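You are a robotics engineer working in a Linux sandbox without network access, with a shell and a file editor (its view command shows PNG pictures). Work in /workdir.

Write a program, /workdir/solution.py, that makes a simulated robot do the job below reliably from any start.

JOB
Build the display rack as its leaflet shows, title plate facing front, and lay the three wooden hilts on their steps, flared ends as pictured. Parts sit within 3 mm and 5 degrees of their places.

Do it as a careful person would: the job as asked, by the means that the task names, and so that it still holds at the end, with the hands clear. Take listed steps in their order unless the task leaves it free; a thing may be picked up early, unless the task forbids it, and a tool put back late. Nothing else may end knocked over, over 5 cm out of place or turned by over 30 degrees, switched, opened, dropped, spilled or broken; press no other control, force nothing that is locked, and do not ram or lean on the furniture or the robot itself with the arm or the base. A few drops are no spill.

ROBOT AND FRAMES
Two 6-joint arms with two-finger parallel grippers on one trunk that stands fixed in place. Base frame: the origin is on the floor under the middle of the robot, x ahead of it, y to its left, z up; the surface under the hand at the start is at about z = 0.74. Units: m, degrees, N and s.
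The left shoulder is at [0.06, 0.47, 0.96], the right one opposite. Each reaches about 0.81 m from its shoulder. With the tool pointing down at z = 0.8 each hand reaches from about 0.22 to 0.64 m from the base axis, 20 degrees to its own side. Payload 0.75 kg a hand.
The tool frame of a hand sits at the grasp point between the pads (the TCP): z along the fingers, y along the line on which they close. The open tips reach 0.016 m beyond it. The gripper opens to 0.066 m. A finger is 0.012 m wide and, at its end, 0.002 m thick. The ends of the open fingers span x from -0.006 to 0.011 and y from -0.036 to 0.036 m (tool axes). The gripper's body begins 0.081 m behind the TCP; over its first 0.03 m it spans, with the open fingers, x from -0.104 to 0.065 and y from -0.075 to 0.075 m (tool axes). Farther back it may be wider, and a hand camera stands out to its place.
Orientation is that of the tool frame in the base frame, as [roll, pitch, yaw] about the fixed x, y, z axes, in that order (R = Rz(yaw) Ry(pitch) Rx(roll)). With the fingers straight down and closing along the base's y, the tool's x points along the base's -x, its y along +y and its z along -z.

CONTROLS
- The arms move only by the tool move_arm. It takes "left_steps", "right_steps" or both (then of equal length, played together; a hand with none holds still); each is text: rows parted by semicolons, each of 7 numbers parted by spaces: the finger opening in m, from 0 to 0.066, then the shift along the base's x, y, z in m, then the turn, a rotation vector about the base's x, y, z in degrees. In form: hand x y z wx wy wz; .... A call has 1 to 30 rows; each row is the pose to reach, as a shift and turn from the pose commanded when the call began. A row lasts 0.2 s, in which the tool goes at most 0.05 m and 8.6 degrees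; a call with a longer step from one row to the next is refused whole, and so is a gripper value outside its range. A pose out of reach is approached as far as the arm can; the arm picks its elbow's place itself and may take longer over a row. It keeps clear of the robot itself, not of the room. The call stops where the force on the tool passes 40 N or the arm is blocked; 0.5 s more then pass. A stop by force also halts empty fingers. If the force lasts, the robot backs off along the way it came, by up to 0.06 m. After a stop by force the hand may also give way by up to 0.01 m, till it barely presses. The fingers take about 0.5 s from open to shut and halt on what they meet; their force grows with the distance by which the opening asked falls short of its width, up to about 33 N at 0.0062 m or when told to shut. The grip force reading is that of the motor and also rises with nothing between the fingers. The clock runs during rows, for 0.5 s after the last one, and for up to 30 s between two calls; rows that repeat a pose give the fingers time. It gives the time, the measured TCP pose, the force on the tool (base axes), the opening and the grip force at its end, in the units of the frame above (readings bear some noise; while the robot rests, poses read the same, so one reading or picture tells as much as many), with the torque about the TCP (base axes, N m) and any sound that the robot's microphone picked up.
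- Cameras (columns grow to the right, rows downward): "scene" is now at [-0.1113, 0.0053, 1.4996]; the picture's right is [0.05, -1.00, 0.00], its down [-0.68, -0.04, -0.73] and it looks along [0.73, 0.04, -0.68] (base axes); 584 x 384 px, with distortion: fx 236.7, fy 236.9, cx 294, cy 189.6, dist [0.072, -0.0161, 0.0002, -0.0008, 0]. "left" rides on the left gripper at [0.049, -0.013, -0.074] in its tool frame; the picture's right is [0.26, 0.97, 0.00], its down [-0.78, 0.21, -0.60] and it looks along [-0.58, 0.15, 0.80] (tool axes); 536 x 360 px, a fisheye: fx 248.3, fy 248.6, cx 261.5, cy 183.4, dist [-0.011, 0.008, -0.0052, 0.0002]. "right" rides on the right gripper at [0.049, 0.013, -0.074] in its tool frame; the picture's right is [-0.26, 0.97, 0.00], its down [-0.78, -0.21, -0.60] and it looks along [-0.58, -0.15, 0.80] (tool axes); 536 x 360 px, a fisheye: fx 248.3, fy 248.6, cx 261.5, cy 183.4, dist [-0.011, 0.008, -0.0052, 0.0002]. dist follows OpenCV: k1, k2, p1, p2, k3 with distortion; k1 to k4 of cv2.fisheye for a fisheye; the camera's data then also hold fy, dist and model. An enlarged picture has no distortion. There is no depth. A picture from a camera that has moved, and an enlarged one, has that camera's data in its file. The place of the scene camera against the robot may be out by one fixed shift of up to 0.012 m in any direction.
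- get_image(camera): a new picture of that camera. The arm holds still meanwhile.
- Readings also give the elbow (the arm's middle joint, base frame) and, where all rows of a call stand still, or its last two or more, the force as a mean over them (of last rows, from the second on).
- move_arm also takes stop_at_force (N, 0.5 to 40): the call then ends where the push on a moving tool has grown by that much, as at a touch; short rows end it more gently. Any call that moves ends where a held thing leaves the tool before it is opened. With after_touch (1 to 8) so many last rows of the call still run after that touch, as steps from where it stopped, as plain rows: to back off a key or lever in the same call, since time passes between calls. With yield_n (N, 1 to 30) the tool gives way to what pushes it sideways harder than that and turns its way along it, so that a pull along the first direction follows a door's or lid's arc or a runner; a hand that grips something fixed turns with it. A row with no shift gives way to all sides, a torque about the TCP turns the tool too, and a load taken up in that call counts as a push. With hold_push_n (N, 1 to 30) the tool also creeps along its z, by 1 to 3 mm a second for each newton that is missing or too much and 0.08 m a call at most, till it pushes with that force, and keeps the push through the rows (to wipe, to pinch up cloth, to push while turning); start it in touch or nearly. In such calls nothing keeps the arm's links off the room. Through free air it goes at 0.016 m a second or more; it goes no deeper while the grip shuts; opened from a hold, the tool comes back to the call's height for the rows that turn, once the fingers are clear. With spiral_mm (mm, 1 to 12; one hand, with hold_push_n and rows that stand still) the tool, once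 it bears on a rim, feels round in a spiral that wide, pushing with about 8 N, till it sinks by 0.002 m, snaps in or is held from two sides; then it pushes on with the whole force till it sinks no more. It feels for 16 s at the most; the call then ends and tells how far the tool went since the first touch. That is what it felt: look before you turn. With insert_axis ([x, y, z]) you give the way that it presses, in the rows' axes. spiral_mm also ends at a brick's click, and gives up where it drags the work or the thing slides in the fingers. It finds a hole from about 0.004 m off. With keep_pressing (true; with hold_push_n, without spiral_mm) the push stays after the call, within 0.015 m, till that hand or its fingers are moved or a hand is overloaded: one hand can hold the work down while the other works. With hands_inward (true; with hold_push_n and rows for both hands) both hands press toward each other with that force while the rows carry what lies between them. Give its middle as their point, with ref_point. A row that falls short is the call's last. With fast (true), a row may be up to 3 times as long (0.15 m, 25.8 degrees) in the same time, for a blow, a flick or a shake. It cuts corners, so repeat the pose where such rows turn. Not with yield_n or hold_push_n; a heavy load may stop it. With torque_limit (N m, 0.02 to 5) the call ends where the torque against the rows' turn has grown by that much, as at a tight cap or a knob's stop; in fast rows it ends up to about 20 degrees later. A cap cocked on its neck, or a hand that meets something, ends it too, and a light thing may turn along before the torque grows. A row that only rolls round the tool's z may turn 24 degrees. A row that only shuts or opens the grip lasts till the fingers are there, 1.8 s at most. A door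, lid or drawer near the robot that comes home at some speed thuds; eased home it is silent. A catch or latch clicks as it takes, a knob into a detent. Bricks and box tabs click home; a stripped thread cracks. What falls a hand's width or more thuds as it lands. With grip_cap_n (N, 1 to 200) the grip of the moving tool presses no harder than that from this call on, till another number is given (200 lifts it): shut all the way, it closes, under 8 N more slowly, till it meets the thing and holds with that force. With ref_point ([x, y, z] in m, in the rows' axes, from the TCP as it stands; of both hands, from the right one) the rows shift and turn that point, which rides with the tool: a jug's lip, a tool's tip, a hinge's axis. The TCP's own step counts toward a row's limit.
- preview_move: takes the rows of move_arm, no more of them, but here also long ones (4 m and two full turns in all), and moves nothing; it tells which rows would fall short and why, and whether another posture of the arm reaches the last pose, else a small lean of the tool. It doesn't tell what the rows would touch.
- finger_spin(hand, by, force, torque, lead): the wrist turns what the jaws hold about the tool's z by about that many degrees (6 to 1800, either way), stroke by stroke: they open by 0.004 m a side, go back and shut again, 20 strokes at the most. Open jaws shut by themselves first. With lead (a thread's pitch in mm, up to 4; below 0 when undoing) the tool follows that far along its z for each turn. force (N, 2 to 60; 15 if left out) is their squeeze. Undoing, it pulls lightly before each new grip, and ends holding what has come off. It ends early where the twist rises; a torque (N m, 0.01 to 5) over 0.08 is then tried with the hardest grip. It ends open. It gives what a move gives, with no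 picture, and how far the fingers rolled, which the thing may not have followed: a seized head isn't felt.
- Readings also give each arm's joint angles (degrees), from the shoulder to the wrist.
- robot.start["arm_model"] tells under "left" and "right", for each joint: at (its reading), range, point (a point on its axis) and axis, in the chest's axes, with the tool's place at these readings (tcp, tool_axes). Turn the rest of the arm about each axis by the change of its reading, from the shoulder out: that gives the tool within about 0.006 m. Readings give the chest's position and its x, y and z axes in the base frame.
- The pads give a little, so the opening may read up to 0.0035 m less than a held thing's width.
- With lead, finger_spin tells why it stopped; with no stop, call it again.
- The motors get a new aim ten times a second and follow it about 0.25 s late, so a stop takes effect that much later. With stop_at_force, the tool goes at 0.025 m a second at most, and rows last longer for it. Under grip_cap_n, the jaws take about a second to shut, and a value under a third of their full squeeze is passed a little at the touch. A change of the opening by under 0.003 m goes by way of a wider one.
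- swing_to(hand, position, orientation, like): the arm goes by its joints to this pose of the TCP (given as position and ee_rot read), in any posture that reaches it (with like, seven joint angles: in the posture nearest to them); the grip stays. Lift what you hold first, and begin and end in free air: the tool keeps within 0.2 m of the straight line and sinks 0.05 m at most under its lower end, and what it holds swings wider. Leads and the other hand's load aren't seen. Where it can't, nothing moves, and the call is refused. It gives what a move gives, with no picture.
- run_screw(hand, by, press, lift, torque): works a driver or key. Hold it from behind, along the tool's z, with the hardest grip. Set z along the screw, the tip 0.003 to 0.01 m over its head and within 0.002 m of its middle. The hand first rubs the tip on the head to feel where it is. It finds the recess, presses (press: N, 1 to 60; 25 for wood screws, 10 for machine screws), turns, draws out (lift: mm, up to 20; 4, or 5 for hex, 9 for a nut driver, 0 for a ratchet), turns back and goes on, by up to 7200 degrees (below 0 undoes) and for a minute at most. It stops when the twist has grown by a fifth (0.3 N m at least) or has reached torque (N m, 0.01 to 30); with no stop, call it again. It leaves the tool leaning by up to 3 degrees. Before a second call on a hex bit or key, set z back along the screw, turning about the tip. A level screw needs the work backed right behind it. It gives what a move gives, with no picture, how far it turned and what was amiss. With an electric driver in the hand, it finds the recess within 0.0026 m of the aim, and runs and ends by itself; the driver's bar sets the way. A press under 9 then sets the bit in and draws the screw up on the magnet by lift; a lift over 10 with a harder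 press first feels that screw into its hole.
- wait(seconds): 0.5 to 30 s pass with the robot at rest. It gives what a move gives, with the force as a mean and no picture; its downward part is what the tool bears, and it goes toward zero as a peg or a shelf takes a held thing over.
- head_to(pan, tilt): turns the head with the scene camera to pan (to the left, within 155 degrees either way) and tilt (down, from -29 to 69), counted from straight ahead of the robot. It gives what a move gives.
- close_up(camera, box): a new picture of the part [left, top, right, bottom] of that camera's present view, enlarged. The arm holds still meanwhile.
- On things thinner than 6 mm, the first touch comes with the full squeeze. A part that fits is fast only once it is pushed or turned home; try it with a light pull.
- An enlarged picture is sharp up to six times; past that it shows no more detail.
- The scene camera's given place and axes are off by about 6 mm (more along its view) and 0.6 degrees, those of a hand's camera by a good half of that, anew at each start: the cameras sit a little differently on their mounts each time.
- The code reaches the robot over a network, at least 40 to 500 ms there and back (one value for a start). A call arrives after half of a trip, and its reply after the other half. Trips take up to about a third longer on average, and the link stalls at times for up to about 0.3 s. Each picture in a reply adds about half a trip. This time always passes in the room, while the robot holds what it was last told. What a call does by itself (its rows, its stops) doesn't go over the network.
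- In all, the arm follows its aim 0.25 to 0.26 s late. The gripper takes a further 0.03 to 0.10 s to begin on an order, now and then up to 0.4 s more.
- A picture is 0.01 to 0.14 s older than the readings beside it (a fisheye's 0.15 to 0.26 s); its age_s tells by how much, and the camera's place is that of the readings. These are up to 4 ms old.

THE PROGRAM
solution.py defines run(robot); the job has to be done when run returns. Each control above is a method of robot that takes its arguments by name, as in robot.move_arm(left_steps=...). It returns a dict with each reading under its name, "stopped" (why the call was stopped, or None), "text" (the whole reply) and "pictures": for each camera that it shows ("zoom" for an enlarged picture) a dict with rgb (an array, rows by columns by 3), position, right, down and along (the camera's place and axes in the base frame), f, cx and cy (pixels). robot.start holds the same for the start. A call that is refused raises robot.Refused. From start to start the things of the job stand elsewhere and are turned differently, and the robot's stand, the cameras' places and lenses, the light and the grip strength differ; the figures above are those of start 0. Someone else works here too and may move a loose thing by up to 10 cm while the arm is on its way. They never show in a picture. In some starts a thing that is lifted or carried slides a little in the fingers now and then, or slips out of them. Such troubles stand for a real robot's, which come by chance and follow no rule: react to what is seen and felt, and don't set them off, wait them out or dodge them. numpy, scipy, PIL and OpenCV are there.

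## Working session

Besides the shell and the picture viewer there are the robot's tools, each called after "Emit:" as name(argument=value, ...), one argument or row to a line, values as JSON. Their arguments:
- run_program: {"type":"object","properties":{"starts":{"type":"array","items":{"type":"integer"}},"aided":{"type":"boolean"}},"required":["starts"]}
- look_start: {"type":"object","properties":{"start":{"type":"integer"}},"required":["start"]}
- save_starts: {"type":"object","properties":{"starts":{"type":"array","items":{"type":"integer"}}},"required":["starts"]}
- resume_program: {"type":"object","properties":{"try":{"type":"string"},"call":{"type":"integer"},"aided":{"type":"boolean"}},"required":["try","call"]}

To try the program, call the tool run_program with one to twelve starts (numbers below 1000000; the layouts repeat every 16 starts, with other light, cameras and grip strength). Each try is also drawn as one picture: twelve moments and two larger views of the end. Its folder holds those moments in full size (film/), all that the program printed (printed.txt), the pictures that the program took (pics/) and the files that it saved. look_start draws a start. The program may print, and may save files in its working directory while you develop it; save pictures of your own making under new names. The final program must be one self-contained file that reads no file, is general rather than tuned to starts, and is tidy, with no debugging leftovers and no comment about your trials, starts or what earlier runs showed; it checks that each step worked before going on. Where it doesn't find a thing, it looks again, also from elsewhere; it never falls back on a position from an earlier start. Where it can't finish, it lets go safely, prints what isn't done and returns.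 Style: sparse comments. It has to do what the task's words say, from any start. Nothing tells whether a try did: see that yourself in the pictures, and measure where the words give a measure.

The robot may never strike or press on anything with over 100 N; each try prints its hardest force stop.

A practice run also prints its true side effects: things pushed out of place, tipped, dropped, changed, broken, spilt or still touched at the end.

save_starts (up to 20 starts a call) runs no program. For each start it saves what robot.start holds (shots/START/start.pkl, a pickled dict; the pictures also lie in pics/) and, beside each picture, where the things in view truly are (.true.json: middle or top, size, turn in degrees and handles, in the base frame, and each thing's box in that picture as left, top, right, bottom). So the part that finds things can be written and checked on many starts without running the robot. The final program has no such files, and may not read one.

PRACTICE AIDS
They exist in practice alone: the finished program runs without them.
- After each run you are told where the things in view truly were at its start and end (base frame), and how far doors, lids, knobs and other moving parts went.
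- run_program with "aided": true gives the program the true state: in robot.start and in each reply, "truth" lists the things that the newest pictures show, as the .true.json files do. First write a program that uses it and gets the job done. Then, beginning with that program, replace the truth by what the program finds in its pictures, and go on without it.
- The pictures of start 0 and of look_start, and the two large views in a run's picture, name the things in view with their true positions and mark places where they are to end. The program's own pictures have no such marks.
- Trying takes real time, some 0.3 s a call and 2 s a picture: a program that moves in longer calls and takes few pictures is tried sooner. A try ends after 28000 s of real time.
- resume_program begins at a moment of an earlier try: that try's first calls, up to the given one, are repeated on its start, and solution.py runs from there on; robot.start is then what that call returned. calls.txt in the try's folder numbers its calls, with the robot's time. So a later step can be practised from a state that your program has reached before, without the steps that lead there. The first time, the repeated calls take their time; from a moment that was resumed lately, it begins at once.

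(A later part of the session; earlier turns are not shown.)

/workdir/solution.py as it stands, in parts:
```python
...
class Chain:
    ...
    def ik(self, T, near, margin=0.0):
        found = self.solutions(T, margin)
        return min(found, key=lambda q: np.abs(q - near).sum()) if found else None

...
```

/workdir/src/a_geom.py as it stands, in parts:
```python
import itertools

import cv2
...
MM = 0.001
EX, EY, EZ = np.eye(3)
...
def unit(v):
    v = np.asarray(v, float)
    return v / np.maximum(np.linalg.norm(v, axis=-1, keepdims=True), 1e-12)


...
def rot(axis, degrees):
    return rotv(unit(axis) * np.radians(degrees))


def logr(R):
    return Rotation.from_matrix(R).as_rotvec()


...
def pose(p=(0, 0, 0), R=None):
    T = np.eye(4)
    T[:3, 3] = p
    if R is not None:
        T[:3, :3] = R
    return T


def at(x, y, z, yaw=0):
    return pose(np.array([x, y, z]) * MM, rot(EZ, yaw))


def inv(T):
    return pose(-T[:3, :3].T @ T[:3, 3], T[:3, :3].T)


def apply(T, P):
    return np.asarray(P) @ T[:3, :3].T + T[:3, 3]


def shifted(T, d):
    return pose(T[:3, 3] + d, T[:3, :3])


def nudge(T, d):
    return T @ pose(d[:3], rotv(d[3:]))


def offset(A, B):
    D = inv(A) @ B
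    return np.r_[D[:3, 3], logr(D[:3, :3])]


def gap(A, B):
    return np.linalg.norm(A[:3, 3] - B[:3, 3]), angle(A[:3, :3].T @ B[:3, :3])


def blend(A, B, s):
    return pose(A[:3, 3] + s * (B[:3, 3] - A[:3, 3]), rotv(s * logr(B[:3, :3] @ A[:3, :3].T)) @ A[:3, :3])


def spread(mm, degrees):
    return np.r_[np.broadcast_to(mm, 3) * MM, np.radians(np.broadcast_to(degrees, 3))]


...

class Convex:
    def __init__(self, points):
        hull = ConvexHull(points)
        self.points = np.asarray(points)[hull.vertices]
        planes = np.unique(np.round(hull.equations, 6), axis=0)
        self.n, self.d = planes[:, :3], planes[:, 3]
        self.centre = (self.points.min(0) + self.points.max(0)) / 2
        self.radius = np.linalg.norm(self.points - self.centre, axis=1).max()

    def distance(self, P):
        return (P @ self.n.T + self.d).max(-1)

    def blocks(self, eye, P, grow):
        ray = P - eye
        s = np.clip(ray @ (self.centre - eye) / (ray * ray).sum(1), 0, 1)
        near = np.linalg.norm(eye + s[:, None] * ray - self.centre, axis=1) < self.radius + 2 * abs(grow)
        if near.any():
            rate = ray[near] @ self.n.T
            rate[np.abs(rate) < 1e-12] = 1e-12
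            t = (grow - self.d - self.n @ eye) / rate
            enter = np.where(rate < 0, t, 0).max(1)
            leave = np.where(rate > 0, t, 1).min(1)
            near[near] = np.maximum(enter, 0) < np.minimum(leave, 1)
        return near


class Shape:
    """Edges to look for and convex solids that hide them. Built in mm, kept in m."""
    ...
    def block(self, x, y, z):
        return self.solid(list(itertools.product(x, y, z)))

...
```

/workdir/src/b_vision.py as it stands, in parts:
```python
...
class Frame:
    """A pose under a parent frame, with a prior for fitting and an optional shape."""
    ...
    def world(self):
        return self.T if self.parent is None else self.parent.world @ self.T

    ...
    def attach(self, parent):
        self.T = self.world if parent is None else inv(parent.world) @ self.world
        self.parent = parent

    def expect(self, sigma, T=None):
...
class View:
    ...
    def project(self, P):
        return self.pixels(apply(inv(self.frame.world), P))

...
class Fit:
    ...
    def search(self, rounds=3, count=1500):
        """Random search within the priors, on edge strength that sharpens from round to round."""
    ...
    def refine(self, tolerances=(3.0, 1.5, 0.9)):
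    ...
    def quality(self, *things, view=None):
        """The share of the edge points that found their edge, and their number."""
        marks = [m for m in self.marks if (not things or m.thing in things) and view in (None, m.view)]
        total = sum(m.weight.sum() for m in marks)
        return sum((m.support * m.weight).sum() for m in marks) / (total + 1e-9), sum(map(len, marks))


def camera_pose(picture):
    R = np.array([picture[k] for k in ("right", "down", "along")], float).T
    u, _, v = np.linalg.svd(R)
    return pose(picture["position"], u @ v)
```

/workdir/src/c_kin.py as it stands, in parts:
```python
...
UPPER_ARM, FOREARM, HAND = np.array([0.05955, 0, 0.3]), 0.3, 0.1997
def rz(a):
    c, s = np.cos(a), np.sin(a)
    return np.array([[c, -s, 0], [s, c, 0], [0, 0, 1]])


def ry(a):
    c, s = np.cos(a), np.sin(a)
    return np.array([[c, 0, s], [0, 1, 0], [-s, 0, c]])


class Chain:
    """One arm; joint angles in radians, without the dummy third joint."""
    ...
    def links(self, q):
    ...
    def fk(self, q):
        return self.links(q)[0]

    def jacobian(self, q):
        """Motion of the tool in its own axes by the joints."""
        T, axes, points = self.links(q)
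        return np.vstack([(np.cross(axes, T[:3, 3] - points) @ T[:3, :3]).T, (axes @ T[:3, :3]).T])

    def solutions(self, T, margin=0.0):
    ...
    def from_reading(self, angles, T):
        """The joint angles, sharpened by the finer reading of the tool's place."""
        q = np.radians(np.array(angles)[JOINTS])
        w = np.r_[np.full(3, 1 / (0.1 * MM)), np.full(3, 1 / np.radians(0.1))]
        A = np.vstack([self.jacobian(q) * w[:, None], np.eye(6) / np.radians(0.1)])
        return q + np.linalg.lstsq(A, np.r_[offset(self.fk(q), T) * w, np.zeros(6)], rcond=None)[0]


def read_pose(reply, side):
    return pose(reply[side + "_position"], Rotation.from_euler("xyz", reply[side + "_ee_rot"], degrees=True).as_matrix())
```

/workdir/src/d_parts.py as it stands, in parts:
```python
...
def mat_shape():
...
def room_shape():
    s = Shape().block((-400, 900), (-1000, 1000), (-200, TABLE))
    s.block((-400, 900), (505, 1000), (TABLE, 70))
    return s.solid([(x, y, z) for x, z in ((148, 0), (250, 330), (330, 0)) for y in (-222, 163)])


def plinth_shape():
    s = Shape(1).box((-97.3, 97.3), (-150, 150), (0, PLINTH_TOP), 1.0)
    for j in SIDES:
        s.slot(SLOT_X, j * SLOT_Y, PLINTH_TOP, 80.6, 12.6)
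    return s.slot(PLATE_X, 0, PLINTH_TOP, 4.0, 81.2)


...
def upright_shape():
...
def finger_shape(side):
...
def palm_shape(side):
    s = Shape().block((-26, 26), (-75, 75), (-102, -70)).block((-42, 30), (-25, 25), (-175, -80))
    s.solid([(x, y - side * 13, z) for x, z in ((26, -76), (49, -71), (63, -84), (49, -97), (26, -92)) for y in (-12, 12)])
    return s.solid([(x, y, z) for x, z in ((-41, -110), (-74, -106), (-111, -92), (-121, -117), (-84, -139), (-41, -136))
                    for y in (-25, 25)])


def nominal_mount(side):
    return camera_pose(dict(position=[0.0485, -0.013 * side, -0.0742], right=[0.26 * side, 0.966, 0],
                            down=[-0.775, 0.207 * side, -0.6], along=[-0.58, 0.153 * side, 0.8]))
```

```bash
cd /workdir; python3 - <<'E'
p='/workdir/src/a_geom.py'; s=open(p).read()
old=s[s.index("class Convex:"):s.index("    def blocks(self, eye, P, grow):")]
new='''class Convex:
    def __init__(self, points):
        hull = ConvexHull(points)
        self.points = np.asarray(points)[hull.vertices]
        planes = np.unique(np.round(hull.equations, 6), axis=0)
        self.n, self.d = planes[:, :3], planes[:, 3]
        self.centre = (self.points.min(0) + self.points.max(0)) / 2
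        self.radius = np.linalg.norm(self.points - self.centre, axis=1).max()
        pitch = max(2.5 * MM, self.radius / 14)
        ends = [hull.points[np.intersect1d(hull.simplices[i], hull.simplices[j])]
                for i, near in enumerate(hull.neighbors) for j in near
                if i < j and hull.equations[i, :3] @ hull.equations[j, :3] < 0.999]
        skin = np.vstack([np.linspace(a, b, 2 + int(np.linalg.norm(a - b) / pitch)) for a, b in ends])
        self.skin = np.unique(np.round(skin, 5), axis=0)

    def moved(self, T):
        other = copy.copy(self)
        other.n = self.n @ T[:3, :3].T
        other.d = self.d - other.n @ T[:3, 3]
        other.centre, other.skin = apply(T, self.centre), apply(T, self.skin)
        return other

    def distance(self, P):
        return (P @ self.n.T + self.d).max(-1)

'''
s=s.replace(old,new).replace("import itertools\n","import copy\nimport itertools\n")
s+='''

class Obstacles:
    def __init__(self, solids):
        self.solids = solids
        self.n = np.vstack([s.n for s in solids])
        self.d = np.concatenate([s.d for s in solids])
        self.first = np.cumsum([0] + [len(s.d) for s in solids[:-1]])

    def clearance(self, placed, enough=30 * MM, floor=-1.0):
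        """The least distance to shapes at poses, or about so; gives up below the floor."""
        for T, shape in placed:
            for solid in shape.solids:
                rough = np.maximum.reduceat(self.n @ apply(T, solid.centre) + self.d, self.first) - solid.radius
                near = np.flatnonzero(rough < enough)
                mine = solid.moved(T) if len(near) else None
                for i in near[np.argsort(rough[near])]:
                    other = self.solids[i]
                    if mine.distance(other.centre) - other.radius < enough:
                        enough = min(enough, other.distance(mine.skin).min(), mine.distance(other.skin).min())
                        if enough < floor:
                            return enough
        return enough


def solids_of(placed):
    return [solid.moved(T) for T, shape in placed for solid in shape.solids]
'''
open(p,'w').write(s)
E
cat > src/e_arm.py <<'E'


# ---------------------------------------------------------------- one arm, calibrated by what its camera sees

FRICTION = np.radians([0.22, 0.45, 0.3, 0.12, 0.12, 0.22])
WANDER = spread(0.6, 0.12)
FOREARM_SHAPE = Shape().block((-45, 45), (-35, 35), (-20, 310))
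UPPER_ARM_SHAPE = Shape().block((-35, 85), (-40, 40), (0, 330))
FINGER_SHAPES = {side: finger_shape(side) for side in SIDES}


class Trouble(Exception):
    pass


class Arm:
    """Poses are in the kit's frame. The error state holds base, joint, local and mount offsets."""

    def __init__(self, robot, side):
        self.robot, self.side, self.name = robot, side, "left" if side > 0 else "right"
        start = robot.start
        self.chain = Chain(start["arm_model"][self.name], start["chest position"])
        self.base, self.mount = np.eye(4), nominal_mount(side)
        self.told_mount = inv(read_pose(start, self.name)) @ camera_pose(start["pictures"][self.name])
        self.error = np.zeros(24)
        self.doubt = np.diag(np.r_[spread(7, 0.7), np.radians(np.full(6, 1.6)), WANDER, spread(0.5, 0.3)] ** 2)
        self.camera = Frame()
        self.tool = Frame(inv(self.mount), self.camera, palm_shape(side))
        self.fingers = [Frame(None, self.tool, FINGER_SHAPES[s], grow=0.8 * MM) for s in SIDES]
        self.held, self.q, self.lag = None, None, np.zeros(6)
        self.read(start)
        self.aim, self.opening = self.q.copy(), WIDEST

    # -- model

    def camera_at(self, q, error=None):
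        e = self.error if error is None else error
        pivot = pose(self.chain.shoulder)
        base = self.base @ nudge(pivot, e[:6]) @ inv(pivot)
        return nudge(nudge(base @ self.chain.fk(q + e[6:12]), e[12:18]) @ self.mount, e[18:])

    def tool_at(self, q):
        return self.camera_at(q) @ self.tool.T

    def solve(self, T, near=None, margin=0.05):
        """Joint readings that put the tool there, with the wrist well off its singular posture."""
        e, pivot = self.error, pose(self.chain.shoulder)
        base = self.base @ nudge(pivot, e[:6]) @ inv(pivot)
        for q in self.chain.solutions(inv(base) @ T @ inv(nudge(np.eye(4), e[12:18])), margin):
            if q[4] > 0.1 + 2 * margin and q[2] > 0.3 + 2 * margin:
                return q - e[6:12]
        return None

    def sensitivity(self):
        T = self.camera_at(self.q)
        return np.array([offset(T, self.camera_at(self.q, self.error + d)) for d in np.eye(24) * 1e-5]).T / 1e-5

    def place(self, q):
        if self.q is not None:
            keep = np.ones(24)
            keep[12:18] = np.exp(-np.linalg.norm(q - self.q) / 0.5)
            self.error, self.doubt = self.error * keep, self.doubt * np.outer(keep, keep)
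            self.doubt[12:18, 12:18] += np.diag((1 - keep[12:18] ** 2) * WANDER ** 2)
        self.q, self.camera.T = q, self.camera_at(q)

    def predict(self):
        self.J = self.sensitivity()
        self.expected = self.J @ self.doubt @ self.J.T + np.diag(spread(0.15, 0.04) ** 2)
        return self.camera.expect(self.expected, self.camera_at(self.q))

    def learn(self):
        gain = self.doubt @ self.J.T @ np.linalg.inv(self.expected)
        self.error = self.error + gain @ offset(self.camera.mean, self.camera.T)
        self.doubt = self.doubt - gain @ (self.expected - self.camera.cov) @ gain.T
        self.tool.T = inv(nudge(self.mount, self.error[18:]))

    def hand(self, T, opening):
        return [(T @ at(0, s * opening / 2, 0), FINGER_SHAPES[s]) for s in SIDES] + [(T, self.tool.shape)]

    def limbs(self, q):
        upper = self.base[:3, :3] @ rz(self.chain.way * q[0]) @ ry(q[1])
        shoulder = apply(self.base, self.chain.shoulder)
        return [(pose(shoulder + upper @ UPPER_ARM, upper @ ry(q[2])), FOREARM_SHAPE),
                (pose(shoulder, upper), UPPER_ARM_SHAPE)]

    def body(self, q, opening=None):
        T = self.tool_at(q)
        load = [(T @ inv(self.tool.world) @ self.held.world, self.held.shape)] if self.held else []
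        return self.hand(T, self.width if opening is None else opening) + load + self.limbs(q)

    # -- controls

    def read(self, reply):
        self.width = reply[self.name + "_grip_width"] / MM
        self.force = self.base[:3, :3] @ reply[self.name + "_contact_force"]
        for s, finger in zip(SIDES, self.fingers):
            finger.T = at(0, s * self.width / 2, 0)
        self.place(self.chain.from_reading(reply[self.name + "_joint angles"], read_pose(reply, self.name)))

    def picture(self, box=None):
        if box is None:
            picture = self.robot.get_image(camera=self.name)["pictures"][self.name]
        else:
            picture = self.robot.close_up(camera=self.name, box=box)["pictures"]["zoom"]
        T = camera_pose(picture) @ inv(self.told_mount)
        self.place(self.q + np.linalg.lstsq(self.chain.jacobian(self.q), offset(self.chain.fk(self.q), T), rcond=1e-3)[0])
        return View(picture, self.camera)

    def send(self, aims, opening=None, **options):
        """Plays commanded joint angles as rows. Returns the reply."""
        self.opening = self.opening if opening is None else opening
        for k in range(0, len(aims), 30):
            start, before, rows = self.chain.fk(self.aim), self.q, []
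            for aim in aims[k:k + 30]:
                T = self.chain.fk(aim)
                row = np.r_[self.opening * MM, T[:3, 3] - start[:3, 3], np.degrees(logr(T[:3, :3] @ start[:3, :3].T))]
                rows.append(" ".join("%.6f" % v for v in row))
            reply = self.robot.move_arm(**{self.name + "_steps": ";".join(rows)}, **options)
            self.read(reply)
            self.lag = np.clip(self.lag + (aim - self.aim) - (self.q - before), -FRICTION, FRICTION)
            self.aim = aim
            if reply["stopped"] or "hold_push_n" in options:
                self.aim = self.q + self.lag - self.sag(self.q)
                break
        return reply

    def sag(self, q):
        T, _, points = self.chain.links(q)
        out = np.linalg.norm((np.vstack([points[2:4], T[:3, 3]]) - points[0])[:, :2], axis=1)
        return np.radians([0, 1.6 * out[1] + 0.1, 0.5, 0, 0, 0])

    def follow(self, path, speed=1.0, rest=1, **options):
        """Goes through joint readings, leading each joint by its friction and sag."""
        path = np.vstack([self.q, path])
        fine = np.vstack([np.linspace(a, b, 2 + int(np.abs(b - a).max() / 0.03))[1:] for a, b in zip(path, path[1:])])
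        fine = np.vstack([self.q, fine])
        poses = [self.chain.fk(q) for q in fine]
        cost = [max(d / 0.036, a / 6.5) + 1e-6 for d, a in map(gap, poses, poses[1:])]
        cost = np.r_[0, np.cumsum(cost)] / speed
        s = np.linspace(0, 1, 2 + int(1.25 * cost[-1]))[1:]
        s = cost[-1] * (s - 0.25 * np.sin(2 * np.pi * s) / (2 * np.pi))
        rows = np.array([np.interp(s, cost, column) for column in fine.T]).T
        lead, lag, last, aims = self.aim - self.q - self.lag + self.sag(self.q), self.lag, self.q, []
        for q in rows:
            lag = np.clip(lag + (q - last) * FRICTION / np.radians(0.04), -FRICTION, FRICTION)
            aims.append(q + lead + lag - self.sag(q))
            last = q
        aims = self.shorten(aims)
        return self.send(aims + aims[-1:] * rest, **options)

    def shorten(self, aims):
        rows = [self.aim]
        for aim in aims:
            d, a = gap(self.chain.fk(rows[-1]), self.chain.fk(aim))
            rows.extend(np.linspace(rows[-1], aim, 2 + int(max(d / 0.046, a / 8)))[1:])
        return rows[1:]

    def line(self, T, start=None, margin=0.0):
        """Joint readings along a straight way of the tool, or None."""
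        A = self.tool_at(self.q) if start is None else start
        d, a = gap(A, T)
        path = [self.solve(blend(A, T, s), margin=margin) for s in np.linspace(0, 1, 2 + int(max(d / 0.012, a / 5)))[1:]]
        if any(q is None for q in path) or np.abs(np.diff(path, axis=0)).max(initial=0) > 0.7:
            return None
        return path

    def glide(self, T, speed=0.4, **options):
        path = self.line(T)
        if path is None or np.abs(path[0] - self.q).max() > 0.7:
            raise Trouble("the %s arm can't get there in a straight line" % self.name)
        return self.follow(path, speed, **options)

    def settle(self, T, within=0.6 * MM, tries=3):
        for _ in range(tries):
            d, a = gap(self.tool_at(self.q), T)
            if d < within and a < 0.5 + 300 * within:
                break
            self.glide(T)

    def grip(self, opening, rows=2, **options):
        return self.send([self.aim] * rows, opening, **options)

    def route(self, goal, obstacles, opening=None, margin=22 * MM):
        """Waypoints to the goal that keep clear: straight if it can be, else over the top."""
        def clearance(q):
            return obstacles.clearance(self.body(q, opening), 80 * MM, 0.0)

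        def free(a, b, near_a, near_b):
            sweep = max(np.abs(b - a) @ [0.7, 0.7, 0.5, 0.25, 0.25, 0.12], 1e-6)
            s = 0.0
            while s < 1:
                room = clearance(a + s * (b - a))
                need = min(margin, near_a + 0.08 * s * sweep, near_b + 0.08 * (1 - s) * sweep)
                if room < need - 2 * MM:
                    return False
                s += (room - need + 15 * MM) / sweep
            return True

        def ladder(q):
            T, near = self.tool_at(q), min(clearance(q), margin)
            inward = unit((apply(self.base, self.chain.shoulder) - T[:3, 3]) * [1, 1, 0])
            yield [q], near
            for height, pull in itertools.product((0.04, 0.09, 0.16, 0.24), (0.1, 0.6)):
                up = self.solve(shifted(T, height * (EZ + pull * inward)))
                if up is not None and np.abs(up - q).max() < 1.2 and clearance(up) > margin and free(q, up, near, margin):
                    yield [q, up], margin

        starts, ends = list(ladder(self.q)), list(ladder(goal))
        for i, j in sorted(itertools.product(range(len(starts)), range(len(ends))), key=sum):
            (a, near_a), (b, near_b) = starts[i], ends[j]
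            if free(a[-1], b[-1], near_a, near_b):
                return a[1:] + b[::-1]
        rng = np.random.default_rng(0)
        for _ in range(60):
            (a, near_a), (b, near_b) = starts[rng.integers(len(starts))], ends[rng.integers(len(ends))]
            via = (a[-1] + b[-1]) / 2 + rng.normal([0, -0.5, 0, 0, 0, 0], 0.35)
            via = np.clip(via, np.maximum(self.chain.low + 0.1, [-9, -9, 0.5, -9, 0.3, -9]), self.chain.high - 0.1)
            if clearance(via) > margin and free(a[-1], via, near_a, margin) and free(via, b[-1], margin, near_b):
                return a[1:] + [via] + b[::-1]
        raise Trouble("the %s arm finds no clear way" % self.name)
E
./py - <<'E'
from dev import *
st=pickle.load(open('shots/0/start.pkl','rb'))
print([k for k in st]); print(st['arm_model']['left'])
class R: start=st
a=Arm(R,1); print(np.degrees(a.q), np.degrees(a.solve(a.tool_at(a.q))))
import time
t=time.time(); ob=Obstacles(solids_of([(np.eye(4),mat_shape()),(np.eye(4),room_shape()),(np.eye(4),plinth_shape()),(at(57,215,16),upright_shape())])); print(time.time()-t,len(ob.solids),sum(len(s.skin) for s in ob.solids))
a.base=pose([-0.4555,-0.06,-0.752]); a.place(a.q)
T=at(70,215,65)@pose(R=rot(EY,180)); q=a.solve(T); print(q)
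t=time.time()
for i in range(100): c=ob.clearance(a.body(q))
print(c,(time.time()-t)*10,'ms')
t=time.time(); print(a.route(a.solve(shifted(T,[0,0,0.06])),ob),time.time()-t)
E
```

```text
['stopped', 'text', 'time', 'left_position', 'left_ee_rot', 'left_contact_force', 'left_torque', 'left_grip_width', 'left_finger_force', 'left_joint angles', 'left_elbow', 'right_position', 'right_ee_rot', 'right_contact_force', 'right_torque', 'right_grip_width', 'right_finger_force', 'right_joint angles', 'right_elbow', 'chest position', 'chest axes', 'head pan, tilt', 'pictures', 'arm_model']
{'at': [11.49, -12.51, 0.0, 111.63, 0.01, 81.9, 11.44], 'range': [[-175.0, 175.0], [-104.0, 70.0], [0.0, 0.0], [2.0, 178.0], [-175.0, 175.0], [-105.0, 126.0], [-175.0, 175.0]], 'point': [[0.06, 0.47, -0.048], [0.06, 0.47, 0.0], [0.06, 0.47, 0.0], [0.0533, 0.4714, 0.3058], [0.2468, 0.432, 0.2741], [0.3435, 0.4124, 0.2582], [0.3417, 0.4127, 0.1535]], 'axis': [[0.0, 0.0, -1.0], [0.1992, 0.98, 0.0], [0.0, 0.0, 0.0], [0.1992, 0.98, 0.0], [-0.9676, 0.1967, 0.1585], [0.1992, 0.98, -0.0001], [0.0175, -0.0034, 0.9998]], 'slides': [False, False, False, False, False, False, False], 'tcp': [0.3401, 0.413, 0.0585], 'tool_axes': [[-0.9999, 0.0, 0.0167], [0.0, 1.0, 0.0034], [-0.0167, 0.0034, -0.9999]]}
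[ 11.5  -12.44 111.65   0.02  81.85  11.45] [ 11.5  -12.44 111.65   0.02  81.85  11.45]
0.15715885162353516 42 4468
[ 0.4   0.69  1.35 -0.    1.1   0.4 ]
0.021139599699999984 3.8699889183044434 ms
[array([0.4 , 0.55, 1.24, 0.  , 1.34, 0.4 ]), array([ 0.4 ,  0.61,  1.29, -0.  ,  1.25,  0.4 ])] 0.20120882987976074
```

```bash
cd /workdir; mkdir -p exp; cat > build.py <<'E'
import sys,glob
parts=[open(f).read() for f in sorted(glob.glob('/workdir/src/*.py'))]+[open(f).read() for f in sys.argv[1:]]
open('/workdir/solution.py','w').write(''.join(parts))
compile(''.join(parts),'solution.py','exec')
E
cat >> src/a_geom.py <<'E'


def carried(sigma, X):
    """The covariance of a pose at X in a frame whose own pose has that spread."""
    A = np.kron(np.eye(2), X[:3, :3].T)
    A[:3, 3:] = X[:3, :3].T @ np.cross(np.eye(3), X[:3, 3]).T
    return A @ np.diag(np.square(sigma)) @ A.T
E
cat > exp/common.py <<'E'

import pickle, time
LOG=[]
np.set_printoptions(precision=2,suppress=True,linewidth=200)
class Wrap:
    def __init__(s,r): s.r=r; s.start=r.start; s.Refused=r.Refused; s.n=0
    def __getattr__(s,n):
        def f(**k):
            o=getattr(s.r,n)(**k); s.n+=1; s.last=o
            LOG.append((n,k,{a:b for a,b in o.items() if a!='pictures'})); return o
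        return f
def draw(view,marks,scale=1,gain=1.3):
    im=(255*(view.rgb/255.)**(1/gain)).astype(np.uint8)
    im=cv2.resize(im[...,::-1],None,fx=scale,fy=scale,interpolation=cv2.INTER_CUBIC)
    for m in marks:
        if m.view is not view: continue
        uv=view.project(apply(m.thing.world,m.P)); sup=getattr(m,'support',np.zeros(len(m)))
        for p,s in zip(uv,sup):
            q=(p+0.5)*scale-0.5
            cv2.circle(im,(int(q[0]*16),int(q[1]*16)),12,(0,255,0) if s>0.4 else (0,0,255),-1,cv2.LINE_AA,4)
    return im
def toolR(az,tilt,spin=0): return rot(EZ,az)@rot(EY,-tilt)@rot(EZ,spin)@np.diag([-1.,1,-1])
def show(d): return np.r_[d[:3]*1000,np.degrees(d[3:])]
def diff(A,B): return np.r_[(B-A)[:3,3]*1000,np.degrees(logr(B[:3,:3]@A[:3,:3].T))]
class World:
    def __init__(s,robot):
        s.robot=robot; s.arms={k:Arm(robot,k) for k in SIDES}
        for a in s.arms.values():
            a.camera.expect(spread([3,3,5],0.6)); a.tool.attach(None)
            Fit([View(robot.start['pictures'][a.name],a.camera)],a.fingers,a.fingers,[a.camera]).search().refine()
            a.tool.attach(a.camera); a.mount=inv(a.tool.T); a.place(a.q)
            T=pose([0.2,0.62*a.side,1.08],toolR(0,0)); a.follow([a.solve(T)],rest=0)
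        o=robot.get_image(camera='scene'); pic=o['pictures']['scene']; tr=o['truth']; tr=tr['things'] if isinstance(tr,dict) else tr
        P=[t for t in tr if t['name']=='walnut plinth'][0]['centre']; O=np.array([P[0],P[1],0.752]); s.O=O
        s.mat=Frame(None,None,mat_shape(),'mat'); s.room=Frame(None,None,room_shape(),'room')
        s.plinth=Frame(None,None,plinth_shape(),'plinth').expect(spread([0.5,0.5,0.02],[0.01,0.01,0.1])); s.parts=[]
        S={n:globals()[n+'_shape']() for n in 'upright saddle peg rail plate hilt'.split()}
        def add(n,T,sg): s.parts.append(Frame(T,None,S[n],n).expect(sg)); s.parts[-1].sg=sg
        for t in tr:
            c=np.array(t['centre'])-O; n=t['name']; R=rot(EZ,t['yaw']+90); flat=spread([0.7,0.7,0.2],[0.1,0.1,0.6])
            if n=='stepped upright': add('upright',pose(c*[1,1,0]+[0,0,.016]),flat)
            if n=='hilt saddle' and t['tilt']<5: add('saddle',pose(c-[0,0,.005],R),flat)
            if n=='locking peg': add('peg',pose(c-[0,0,.030]),flat)
            if n=='oak tie rail': add('rail',pose(c,rot(EZ,t['yaw'])),flat)
            if n=='brass title plate': add('plate',pose(c-[0,0,.015]),flat)
            if 'wooden hilt' in n: add('hilt',pose(c,rot(EZ,t['yaw'])@rot(EY,90)),spread(0.7,0.4))
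        s.scene=Frame(shifted(camera_pose(pic),-O)).expect(spread(6,0.6)); v=View(pic,s.scene)
        F=Fit([v],s.things(),s.things(),[s.scene]).search().refine(); print('scene',F.quality())
        for a in s.arms.values(): a.base=s.scene.T@inv(camera_pose(pic)); a.place(a.q)
    def things(s): return [s.mat,s.plinth]+s.parts
    def obstacles(s,arm,without=()):
        return Obstacles(solids_of([(t.world,t.shape) for t in s.things()+[s.room] if t is not arm.held and t not in without]+s.arms[-arm.side].body(s.arms[-arm.side].q)))
    def look(s,arm,focus,span,free,tag=''):
        views=[arm.picture()]
        if span:
            u=views[0].project(focus); h=span/2; u=np.clip(u,h,views[0].size-h)
            views.append(arm.picture([int(u[0]-h),int(u[1]-h),int(u[0]+h),int(u[1]+h)]))
        t0=time.process_time(); arm.predict()
        bl=s.things()+[s.room]+arm.fingers
        F=Fit(views,s.things(),bl,[arm.camera])
        if np.sqrt(np.diag(arm.expected))[:3].max()>0.002: F.search().refine()
        if arm.held in free and np.sqrt(np.diag(arm.held.cov))[:3].max()>0.001: Fit(views[:1],[arm.held],bl,[arm.held]).search()
        F=Fit(views,s.things(),bl,[arm.camera]+free).refine()
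        print('look',s.robot.n,tag,np.array(F.quality()),'cam',show(offset(arm.camera.mean,arm.camera.T)),[(f.name,np.array(F.quality(f)),show(offset(f.mean,f.T)),show(np.sqrt(np.diag(f.cov)))) for f in free if f is not s.plinth],'%.1fs'%(time.process_time()-t0))
        arm.learn()
        cv2.imwrite('o_%03d.png'%s.robot.n,draw(views[-1],F.marks))
        LOG.append(('look',s.robot.n,dict(cam=arm.camera.T,held=arm.held and arm.held.name,things=[(t.name,t.world) for t in s.things()],width=arm.width,tool=arm.tool.T)))
        for f in free: f.expect(f.cov+np.diag(spread(0.3,0.3)**2) if f is not s.plinth else spread([0.2,0.2,0.02],[0.01,0.01,0.05]))
        return F
    def goto(s,arm,T,opening=None):
        q=arm.solve(T); arm.follow(arm.route(q,s.obstacles(arm),opening),opening=opening)
    def pick(s,arm,part,G,w,back=0.05,cap=None):
        T=part.world@G; s.goto(arm,shifted(T,-T[:3,2]*back),min(66,w+16))
        s.look(arm,part.world[:3,3],0,[part]); T=part.world@G
        arm.glide(shifted(T,-T[:3,2]*0.02)); s.look(arm,T[:3,3],200,[part]); T=part.world@G
        arm.glide(T); print(' at grasp',diff(T,arm.tool.world)); arm.settle(T,0.8*MM); print(' at grasp',diff(T,arm.tool.world))
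        r=arm.grip(0); print(' grip',arm.width,r[arm.name+'_finger_force'],diff(T,arm.tool.world),r['time'])
        part.attach(arm.camera); arm.held=part
        part.expect(carried(spread([1.5,0.4,1.5],[2,3,2]),inv(G@pose(TIP*MM))),arm.tool.T@inv(G))
    def tool_for(s,arm,T): return T@inv(arm.held.world)@arm.tool.world
    def drop(s,arm,w):
        part=arm.held; part.attach(None); arm.held=None; part.expect(spread(1,1)); arm.grip(w+8)
def tipgrasp(p,R): return pose(np.array(p)*MM,R)@pose(-np.array([3,0,13])*MM)
def run(robot):
    robot=Wrap(robot)
    try: body(robot)
    finally: pickle.dump(LOG,open('log.pkl','wb'))
E
cat > exp/e1.py <<'E'

def trials(W,arm,goal,depth,host,plan):
    part=arm.held
    for how,dx,dy,dz in plan:
        G=goal(); up=lambda h: shifted(G,np.array([dx,dy,h])*MM)@pose(R=rot(EZ,dz))
        arm.glide(W.tool_for(arm,shifted(part.world*1,[0,0,0])*1) if 0 else shifted(arm.tool.world,[0,0,max(0,(G[2,3]+(depth+8)*MM-part.world[2,3]))]))
        arm.glide(W.tool_for(arm,up(depth+9)))
        W.look(arm,G[:3,3],200,[part,host]); G=goal()
        print(' in hand',diff(np.eye(4),inv(arm.tool.world)@part.world@pose(R=W.R0)))
        arm.glide(W.tool_for(arm,up(depth+5))); e1=diff(up(depth+5),part.world)
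        arm.glide(W.tool_for(arm,up(depth+2))); e2=diff(up(depth+2),part.world); t0=W.robot.last['time']
        print(' aim',e1,e2,'F',arm.force)
        if how=='plain':
            r=arm.glide(W.tool_for(arm,up(depth-5)),0.1)
        if how=='spiral':
            r=arm.send([arm.aim]*10,hold_push_n=10,spiral_mm=4,insert_axis=[0,0,-1])
            print('  ',[l for l in r['text'].split('\n') if not l.startswith(('left','right','chest','head','time'))])
        if how=='wiggle':
            r=arm.glide(W.tool_for(arm,up(depth-3)),0.1); print('  touch',diff(G,part.world),arm.force)
            A=arm.chain.fk(arm.aim); aims=[]
            for k in range(30):
                rad=(2+3.5*k/30)*MM*min(1,(29-k)/2); aims.append(arm.chain.ik(shifted(A,[rad*np.cos(k*0.8),rad*np.sin(k*0.8),0]),arm.aim))
            r=arm.send(aims)
        print('TRIAL',how,dx,dy,dz,'->',diff(G,part.world),'F',arm.force,r['stopped'],'%.1fs'%(r['time']-t0),arm.width)
def body(robot):
    W=World(robot); arm=W.arms[1]
    ups=sorted([p for p in W.parts if p.name=='upright'],key=lambda p:p.T[1,3]); up=ups[0]
    W.goto(arm,pose([0,0.15,0.2],toolR(0,10))); W.look(arm,None,0,[W.plinth])
    W.pick(arm,up,tipgrasp([8,0,35],toolR(0,15)),19,0.07); W.R0=np.eye(3)
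    arm.glide(shifted(arm.tool.world,[0,0,0.04])); W.look(arm,up.world[:3,3],260,[up])
    goal=lambda: W.plinth.world@at(SLOT_X,SLOT_Y,PLINTH_TOP)
    W.goto(arm,W.tool_for(arm,shifted(goal(),[0,0,0.04]))); W.look(arm,up.world[:3,3],260,[up,W.plinth])
    trials(W,arm,goal,15,W.plinth,[('plain',0,0,0),('plain',0,0,0),('plain',0,1.5,0),('wiggle',0,1.5,0),('wiggle',1.5,0,1),('spiral',0,1.5,0),('spiral',1.5,0,1),('spiral',0,0,0)])
    W.drop(arm,19); arm.glide(shifted(arm.tool.world,[0,0,0.08])); W.look(arm,up.world[:3,3],200,[up,W.plinth]); print('upright',diff(goal(),up.world))
    best=None; ob=None
    for sd in [p for p in W.parts if p.name=='saddle']:
        for k in (0,180):
            G=pose(R=rot(EZ,k))@tipgrasp([0,0,5],toolR(0,10)); q=arm.solve(sd.world@G)
            if q is not None and arm.solve(shifted(sd.world@G,[0,0,0.07])) is not None:
                c=W.obstacles(arm,[sd]).clearance(arm.hand(sd.world@G,32))-abs(q[5])*0.002
                if best is None or c>best[0]: best=(c,sd,k)
    c,sd,k=best; sd.T=sd.T@pose(R=rot(EZ,k)); sd.expect(sd.sg); print('saddle',c,sd.T[:3,3])
    W.pick(arm,sd,tipgrasp([0,0,5],toolR(0,10)),16)
    arm.glide(shifted(arm.tool.world,[0,0,0.04])); W.look(arm,sd.world[:3,3],200,[sd])
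    goal=lambda: up.world@at(0,0,60)
    W.goto(arm,W.tool_for(arm,shifted(goal(),[-0.01,0,0.04]))); W.look(arm,sd.world[:3,3],200,[sd,up])
    trials(W,arm,goal,10.3,up,[('plain',0,0,0),('plain',0,0,0),('plain',0,1,0),('plain',-1,0,0),('wiggle',0,1.5,0),('wiggle',-1.5,0,2),('spiral',0,1.5,0),('spiral',-1.5,0,2),('spiral',0,0,0)])
    W.drop(arm,16); arm.glide(shifted(arm.tool.world,[0,0,0.04])); W.look(arm,sd.world[:3,3],200,[sd,up]); print('saddle',diff(goal(),sd.world))
E
./py build.py exp/common.py exp/e1.py
```

```text
(no output)
```

Emit:
run_program(
  starts=[1],
  aided=true,
)

```text
start 1: the program crashed; ended at 9 s after 3 calls; force stops 0; side effects: none; picture: runs/010_start1/film.png
truly, at the start (base frame, m): stepped upright middle [0.513, 0.225, 0.805], turned -90.0 degrees; stepped upright middle [0.513, 0.295, 0.805], turned -90.0 degrees; oak tie rail middle [0.615, -0.359, 0.759], turned -44.0 degrees; locking peg middle [0.66, 0.275, 0.782], turned -118.0 degrees; locking peg middle [0.614, 0.29, 0.782], turned -1.0 degrees; hilt saddle middle [0.351, 0.307, 0.767], turned 170.0 degrees; hilt saddle middle [0.307, 0.403, 0.767], turned 70.0 degrees; hilt saddle middle [0.449, 0.425, 0.767], turned -119.0 degrees; hilt saddle middle [0.654, 0.337, 0.767], turned 129.0 degrees; hilt saddle middle [0.302, 0.153, 0.767], turned 149.0 degrees; hilt saddle middle [0.532, 0.411, 0.767], turned -62.0 degrees; brass title plate middle [0.303, 0.01, 0.767], turned -90.0 degrees; cream wooden hilt middle [0.408, -0.3, 0.774], turned -90.0 degrees; red wooden hilt middle [0.483, -0.3, 0.774], turned -90.0 degrees; brown wooden hilt middle [0.333, -0.3, 0.774], turned -90.0 degrees; walnut plinth middle [0.455, 0.01, 0.761], turned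 -90.0 degrees
truly, at the end (base frame, m): stepped upright middle [0.513, 0.225, 0.805], turned -90.0 degrees; stepped upright middle [0.513, 0.295, 0.805], turned -90.0 degrees; oak tie rail middle [0.615, -0.359, 0.759], turned -44.0 degrees; locking peg middle [0.66, 0.275, 0.782], turned -118.0 degrees; locking peg middle [0.614, 0.29, 0.782], turned -1.0 degrees; hilt saddle middle [0.351, 0.307, 0.767], turned 170.0 degrees; hilt saddle middle [0.307, 0.403, 0.767], turned 70.0 degrees; hilt saddle middle [0.449, 0.425, 0.767], turned -119.0 degrees; hilt saddle middle [0.654, 0.337, 0.767], turned 129.0 degrees; hilt saddle middle [0.302, 0.153, 0.767], turned 149.0 degrees; hilt saddle middle [0.532, 0.411, 0.767], turned -62.0 degrees; brass title plate middle [0.303, 0.01, 0.767], turned -90.0 degrees; cream wooden hilt middle [0.408, -0.3, 0.774], turned -90.0 degrees; red wooden hilt middle [0.483, -0.3, 0.774], turned -90.0 degrees; brown wooden hilt middle [0.333, -0.3, 0.774], turned -90.0 degrees
Traceback (most recent call last):
  File "solution.py", line 1092, in run
    try: body(robot)
         ~~~~^^^^^^^
  File "solution.py", line 1119, in body
    W=World(robot); arm=W.arms[1]
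  File "solution.py", line 1040, in __init__
    P=[t for t in tr if t['name']=='walnut plinth'][0]['centre']; O=np.array([P[0],P[1],0.752]); s.O=O
      ~~~~~~~~~~~~~~~~~~~~~~~~~~~~~~~~~~~~~~~~~~~~~^^^
IndexError: list index out of range
```

```bash
cd /workdir; ls runs/010_start1/pics; ./py - <<'E'
from dev import *
L=pickle.load(open('runs/010_start1/log.pkl','rb'))
for n,k,o in L: print(n,{a:len(str(b)) for a,b in k.items()},str(o.get('text'))[:900],[t['name'] for t in o.get('truth',[])] if isinstance(o.get('truth'),list) else str(o.get('truth'))[:300])
E
```

```text
000_left.json
000_left.png
000_right.json
000_right.png
000_scene.json
000_scene.png
004_scene.json
004_scene.png
move_arm {'right_steps': 1777} time: 6.1
left_position: [0.3296, 0.33, 1.0608]
left_ee_rot: [179.5, -0.9, 179.9]
left_contact_force: [1.0, 0.7, 1.2]
left_torque: [0.02, 0.07, 0.03]
left_grip_width: 0.0658
left_finger_force: 0.1
left_joint angles: [27.4, -9.8, 0.0, 100.8, 0.0, 90.1, 27.3]
left_elbow: [0.0681, 0.465, 1.2639]
right_position: [0.2004, -0.6211, 1.0876]
right_ee_rot: [178.3, -0.2, 179.8]
right_contact_force: [3.4, -1.8, 2.7]
right_torque: [0.01, 0.07, -0.06]
right_grip_width: 0.0658
right_finger_force: 0.0
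right_joint angles: [-48.0, -27.7, 0.0, 111.3, 1.0, 97.9, -47.7]
right_elbow: [0.0027, -0.4038, 1.2494]
right joints allow a turn about the tool's z of: [220.0, -120.0]
chest position: [-0.0001, -0.0001, 0.9599]
chest axes: [[1.0, 0.0, 0.0], [0.0, 1.0, 0.0], [0.0, 0.0, 1.0]]
head pan, tilt: [1.9, 43.1] ['stepped upright', 'stepped upright', 'oak tie rail', 'locking peg', 'locking peg', 'hilt saddle', 'hilt saddle', 'hilt saddle', 'hilt saddle', 'hilt saddle', 'hilt saddle', 'brass title plate', 'cream wooden hilt', 'red wooden hilt', 'brown wooden hilt']
move_arm {'left_steps': 787} time: 9.1
left_position: [0.2011, 0.6184, 1.0818]
left_ee_rot: [-178.9, 0.2, 179.9]
left_contact_force: [3.8, 1.8, 3.2]
left_torque: [0.08, -0.04, 0.11]
left_grip_width: 0.0658
left_finger_force: 0.1
left_joint angles: [-47.3, -28.7, 0.0, 113.0, 0.9, 96.3, -47.4]
left_elbow: [0.0008, 0.4053, 1.2503]
right_position: [0.2001, -0.6208, 1.0868]
right_ee_rot: [178.2, -0.2, 179.8]
right_contact_force: [2.3, -1.6, 2.5]
right_torque: [-0.03, 0.06, -0.13]
right_grip_width: 0.0658
right_finger_force: 0.0
right_joint angles: [-48.1, -27.8, 0.0, 111.4, 1.0, 97.9, -47.9]
right_elbow: [0.0027, -0.4038, 1.2494]
left joints allow a turn about the tool's z of: [120.0, -220.0]
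chest position: [-0.0001, -0.0001, 0.9599]
chest axes: [[1.0, 0.0, 0.0], [0.0, 1.0, 0.0], [0.0, 0.0, 1.0]]
head pan, tilt: [1.9, 43.1] ['stepped upright', 'stepped upright', 'oak tie rail', 'locking peg', 'locking peg', 'hilt saddle', 'hilt saddle', 'hilt saddle', 'hilt saddle', 'hilt saddle', 'hilt saddle', 'brass title plate', 'cream wooden hilt', 'red wooden hilt', 'brown wooden hilt']
get_image {'camera': 5} taken ['stepped upright', 'stepped upright', 'oak tie rail', 'locking peg', 'locking peg', 'hilt saddle', 'hilt saddle', 'hilt saddle', 'hilt saddle', 'hilt saddle', 'hilt saddle', 'brass title plate', 'cream wooden hilt', 'red wooden hilt', 'brown wooden hilt']
```

```bash
cd /workdir; python3 - <<'E'
p='exp/common.py'; s=open(p).read()
s=s.replace("P=[t for t in tr if t['name']=='walnut plinth'][0]['centre']; O=np.array([P[0],P[1],0.752])","P=min([t['centre'] for t in tr if t['name']=='stepped upright'],key=lambda c:c[1]); O=np.array([P[0]-0.0575,P[1]-0.215,0.752])")
open(p,'w').write(s)
E
./py build.py exp/common.py exp/e1.py
```

```text
(no output)
```

Emit:
run_program(
  starts=[1],
  aided=true,
)

```text
start 1: the program ran to its end; ended at 305 s after 168 calls; force stops 0; side effects: none; picture: runs/011_start1/film.png
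truly, at the start (base frame, m): stepped upright middle [0.513, 0.225, 0.805], turned -90.0 degrees; stepped upright middle [0.513, 0.295, 0.805], turned -90.0 degrees; oak tie rail middle [0.615, -0.359, 0.759], turned -44.0 degrees; locking peg middle [0.66, 0.275, 0.782], turned -118.0 degrees; locking peg middle [0.614, 0.29, 0.782], turned -1.0 degrees; hilt saddle middle [0.351, 0.307, 0.767], turned 170.0 degrees; hilt saddle middle [0.307, 0.403, 0.767], turned 70.0 degrees; hilt saddle middle [0.449, 0.425, 0.767], turned -119.0 degrees; hilt saddle middle [0.654, 0.337, 0.767], turned 129.0 degrees; hilt saddle middle [0.302, 0.153, 0.767], turned 149.0 degrees; hilt saddle middle [0.532, 0.411, 0.767], turned -62.0 degrees; brass title plate middle [0.303, 0.01, 0.767], turned -90.0 degrees; cream wooden hilt middle [0.408, -0.3, 0.774], turned -90.0 degrees; red wooden hilt middle [0.483, -0.3, 0.774], turned -90.0 degrees; brown wooden hilt middle [0.333, -0.3, 0.774], turned -90.0 degrees; walnut plinth middle [0.455, 0.01, 0.761], turned -90.0 degrees
truly, at the end (base frame, m): stepped upright middle [0.463, 0.158, 0.78], turned 79.0 degrees; stepped upright middle [0.513, 0.295, 0.805], turned -90.0 degrees; oak tie rail middle [0.615, -0.359, 0.759], turned -44.0 degrees; locking peg middle [0.66, 0.275, 0.782], turned -118.0 degrees; locking peg middle [0.614, 0.29, 0.782], turned 0.0 degrees; hilt saddle middle [0.351, 0.307, 0.767], turned 170.0 degrees; hilt saddle middle [0.46, 0.081, 0.775], turned 88.0 degrees; hilt saddle middle [0.449, 0.425, 0.767], turned -119.0 degrees; hilt saddle middle [0.302, 0.153, 0.767], turned 149.0 degrees; hilt saddle middle [0.532, 0.411, 0.767], turned -62.0 degrees; brass title plate middle [0.303, 0.01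, 0.767], turned -90.0 degrees; cream wooden hilt middle [0.408, -0.3, 0.774], turned -90.0 degrees; red wooden hilt middle [0.483, -0.3, 0.774], turned -90.0 degrees; brown wooden hilt middle [0.333, -0.3, 0.774], turned -90.0 degrees; walnut plinth middle [0.456, 0.01, 0.761], turned -90.0 degrees; display rack project board middle [0.538, 0.0, 0.756], turned -90.0 degrees
 0.13, 399.  ]), array([-1.37,  0.14, -0.61, -0.69, -1.2 , -0.8 ]), array([0.52, 0.26, 0.32, 0.22, 0.41, 0.21]))] 0.9s
 in hand [   2.63    0.48   18.22   -0.07 -170.19    0.24]
 aim [ 1.28 -1.13  1.34 -0.25 -0.2  -0.03] [ 1.25 -0.2   2.94 -0.14 -0.35 -0.12] F [ 0.51 -1.09  1.2 ]
   ['the left tool went since the first touch: [-0.0004, -0.0022, -0.0111]', 'stopped in row 10 (left hand): it sank and bears again, or is held from two sides; the commanded pose is now the measured one']
TRIAL spiral 0 1.5 0 -> [  2.96  -4.23 -51.92  -1.28  -1.53  -0.16] F [-3.1  2.3  1.4] stopped in row 10 (left hand): it sank and bears again, or is held from two sides; the commanded pose is now the measured one 7.1s 15.299999999999999
look 154  [   0.51 1031.  ] cam [ 0.04  0.4  -0.17 -0.08 -0.2   0.04] [('saddle', array([  0.73, 262.  ]), array([-0.02, -0.01,  0.05, -0.04,  0.2 ,  0.07]), array([0.13, 0.09, 0.14, 0.29, 0.18, 0.12])), ('upright', array([  0.24, 320.  ]), array([ 0.14, -0.23, -0.58, -0.32,  0.08,  0.33]), array([0.53, 0.25, 0.3 , 0.22, 0.44, 0.21]))] 0.9s
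 in hand [   2.72    0.43   18.19   -0.17 -169.97    0.18]
 aim [ 0.14 -3.71  9.44 -0.68 -0.55 -0.35] [ 1.54 -3.94  6.13 -0.76 -0.6  -0.02] F [ 0.92 -1.48  2.5 ]
   ['the left tool went since the first touch: [0.001, -0.0015, -0.0003]']
TRIAL spiral -1.5 0 2 -> [  2.11  -4.84 -51.4   -1.36  -1.45   3.67] F [ 4.66 -4.13  9.3 ] None 21.4s 15.299999999999999
look 161  [   0.48 1034.  ] cam [ 0.17 -0.32 -0.11 -0.07 -0.01  0.05] [('saddle', array([  0.67, 262.  ]), array([ 0.12, -0.01, -0.03, -0.01,  1.71, -0.13]), array([0.14, 0.09, 0.14, 0.29, 0.18, 0.12])), ('upright', array([  0.19, 311.  ]), array([ 0.01, -0.14, -0.31,  0.06, -0.39, -0.35]), array([0.53, 0.24, 0.35, 0.22, 0.47, 0.2 ]))] 0.9s
 in hand [   2.61    0.43   18.25    0.03 -168.25    0.14]
 aim [ 3.22 -0.32  5.   -0.37 -0.25 -0.22] [ 2.08 -0.22  5.   -0.38 -0.37  0.16] F [ 2.71 -1.89  0.4 ]
   ['the left tool went since the first touch: [-0.0102, 0.0025, -0.0072]']
TRIAL spiral 0 0 0 -> [ -7.3    1.26 -58.68  -0.96  -1.24   0.38] F [ 1.82 -1.78  3.  ] None 17.4s 15.1
look 168  [  0.25 775.  ] cam [ 0.23  0.24  0.36  0.03 -0.03 -0.03] [('saddle', array([ 0.45, 77.  ]), array([-1.59,  0.5 , -0.1 ,  3.11,  1.08, -2.67]), array([0.36, 0.21, 0.69, 0.62, 0.38, 0.27])), ('upright', array([  0.06, 462.  ]), array([ 2.38, -0.03, -1.48,  0.33, -1.31, -1.18]), array([0.23, 0.29, 0.14, 0.31, 0.2 , 0.18]))] 0.9s
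saddle [ -9.94   2.21 -57.51   1.87   1.02  -1.23]
```

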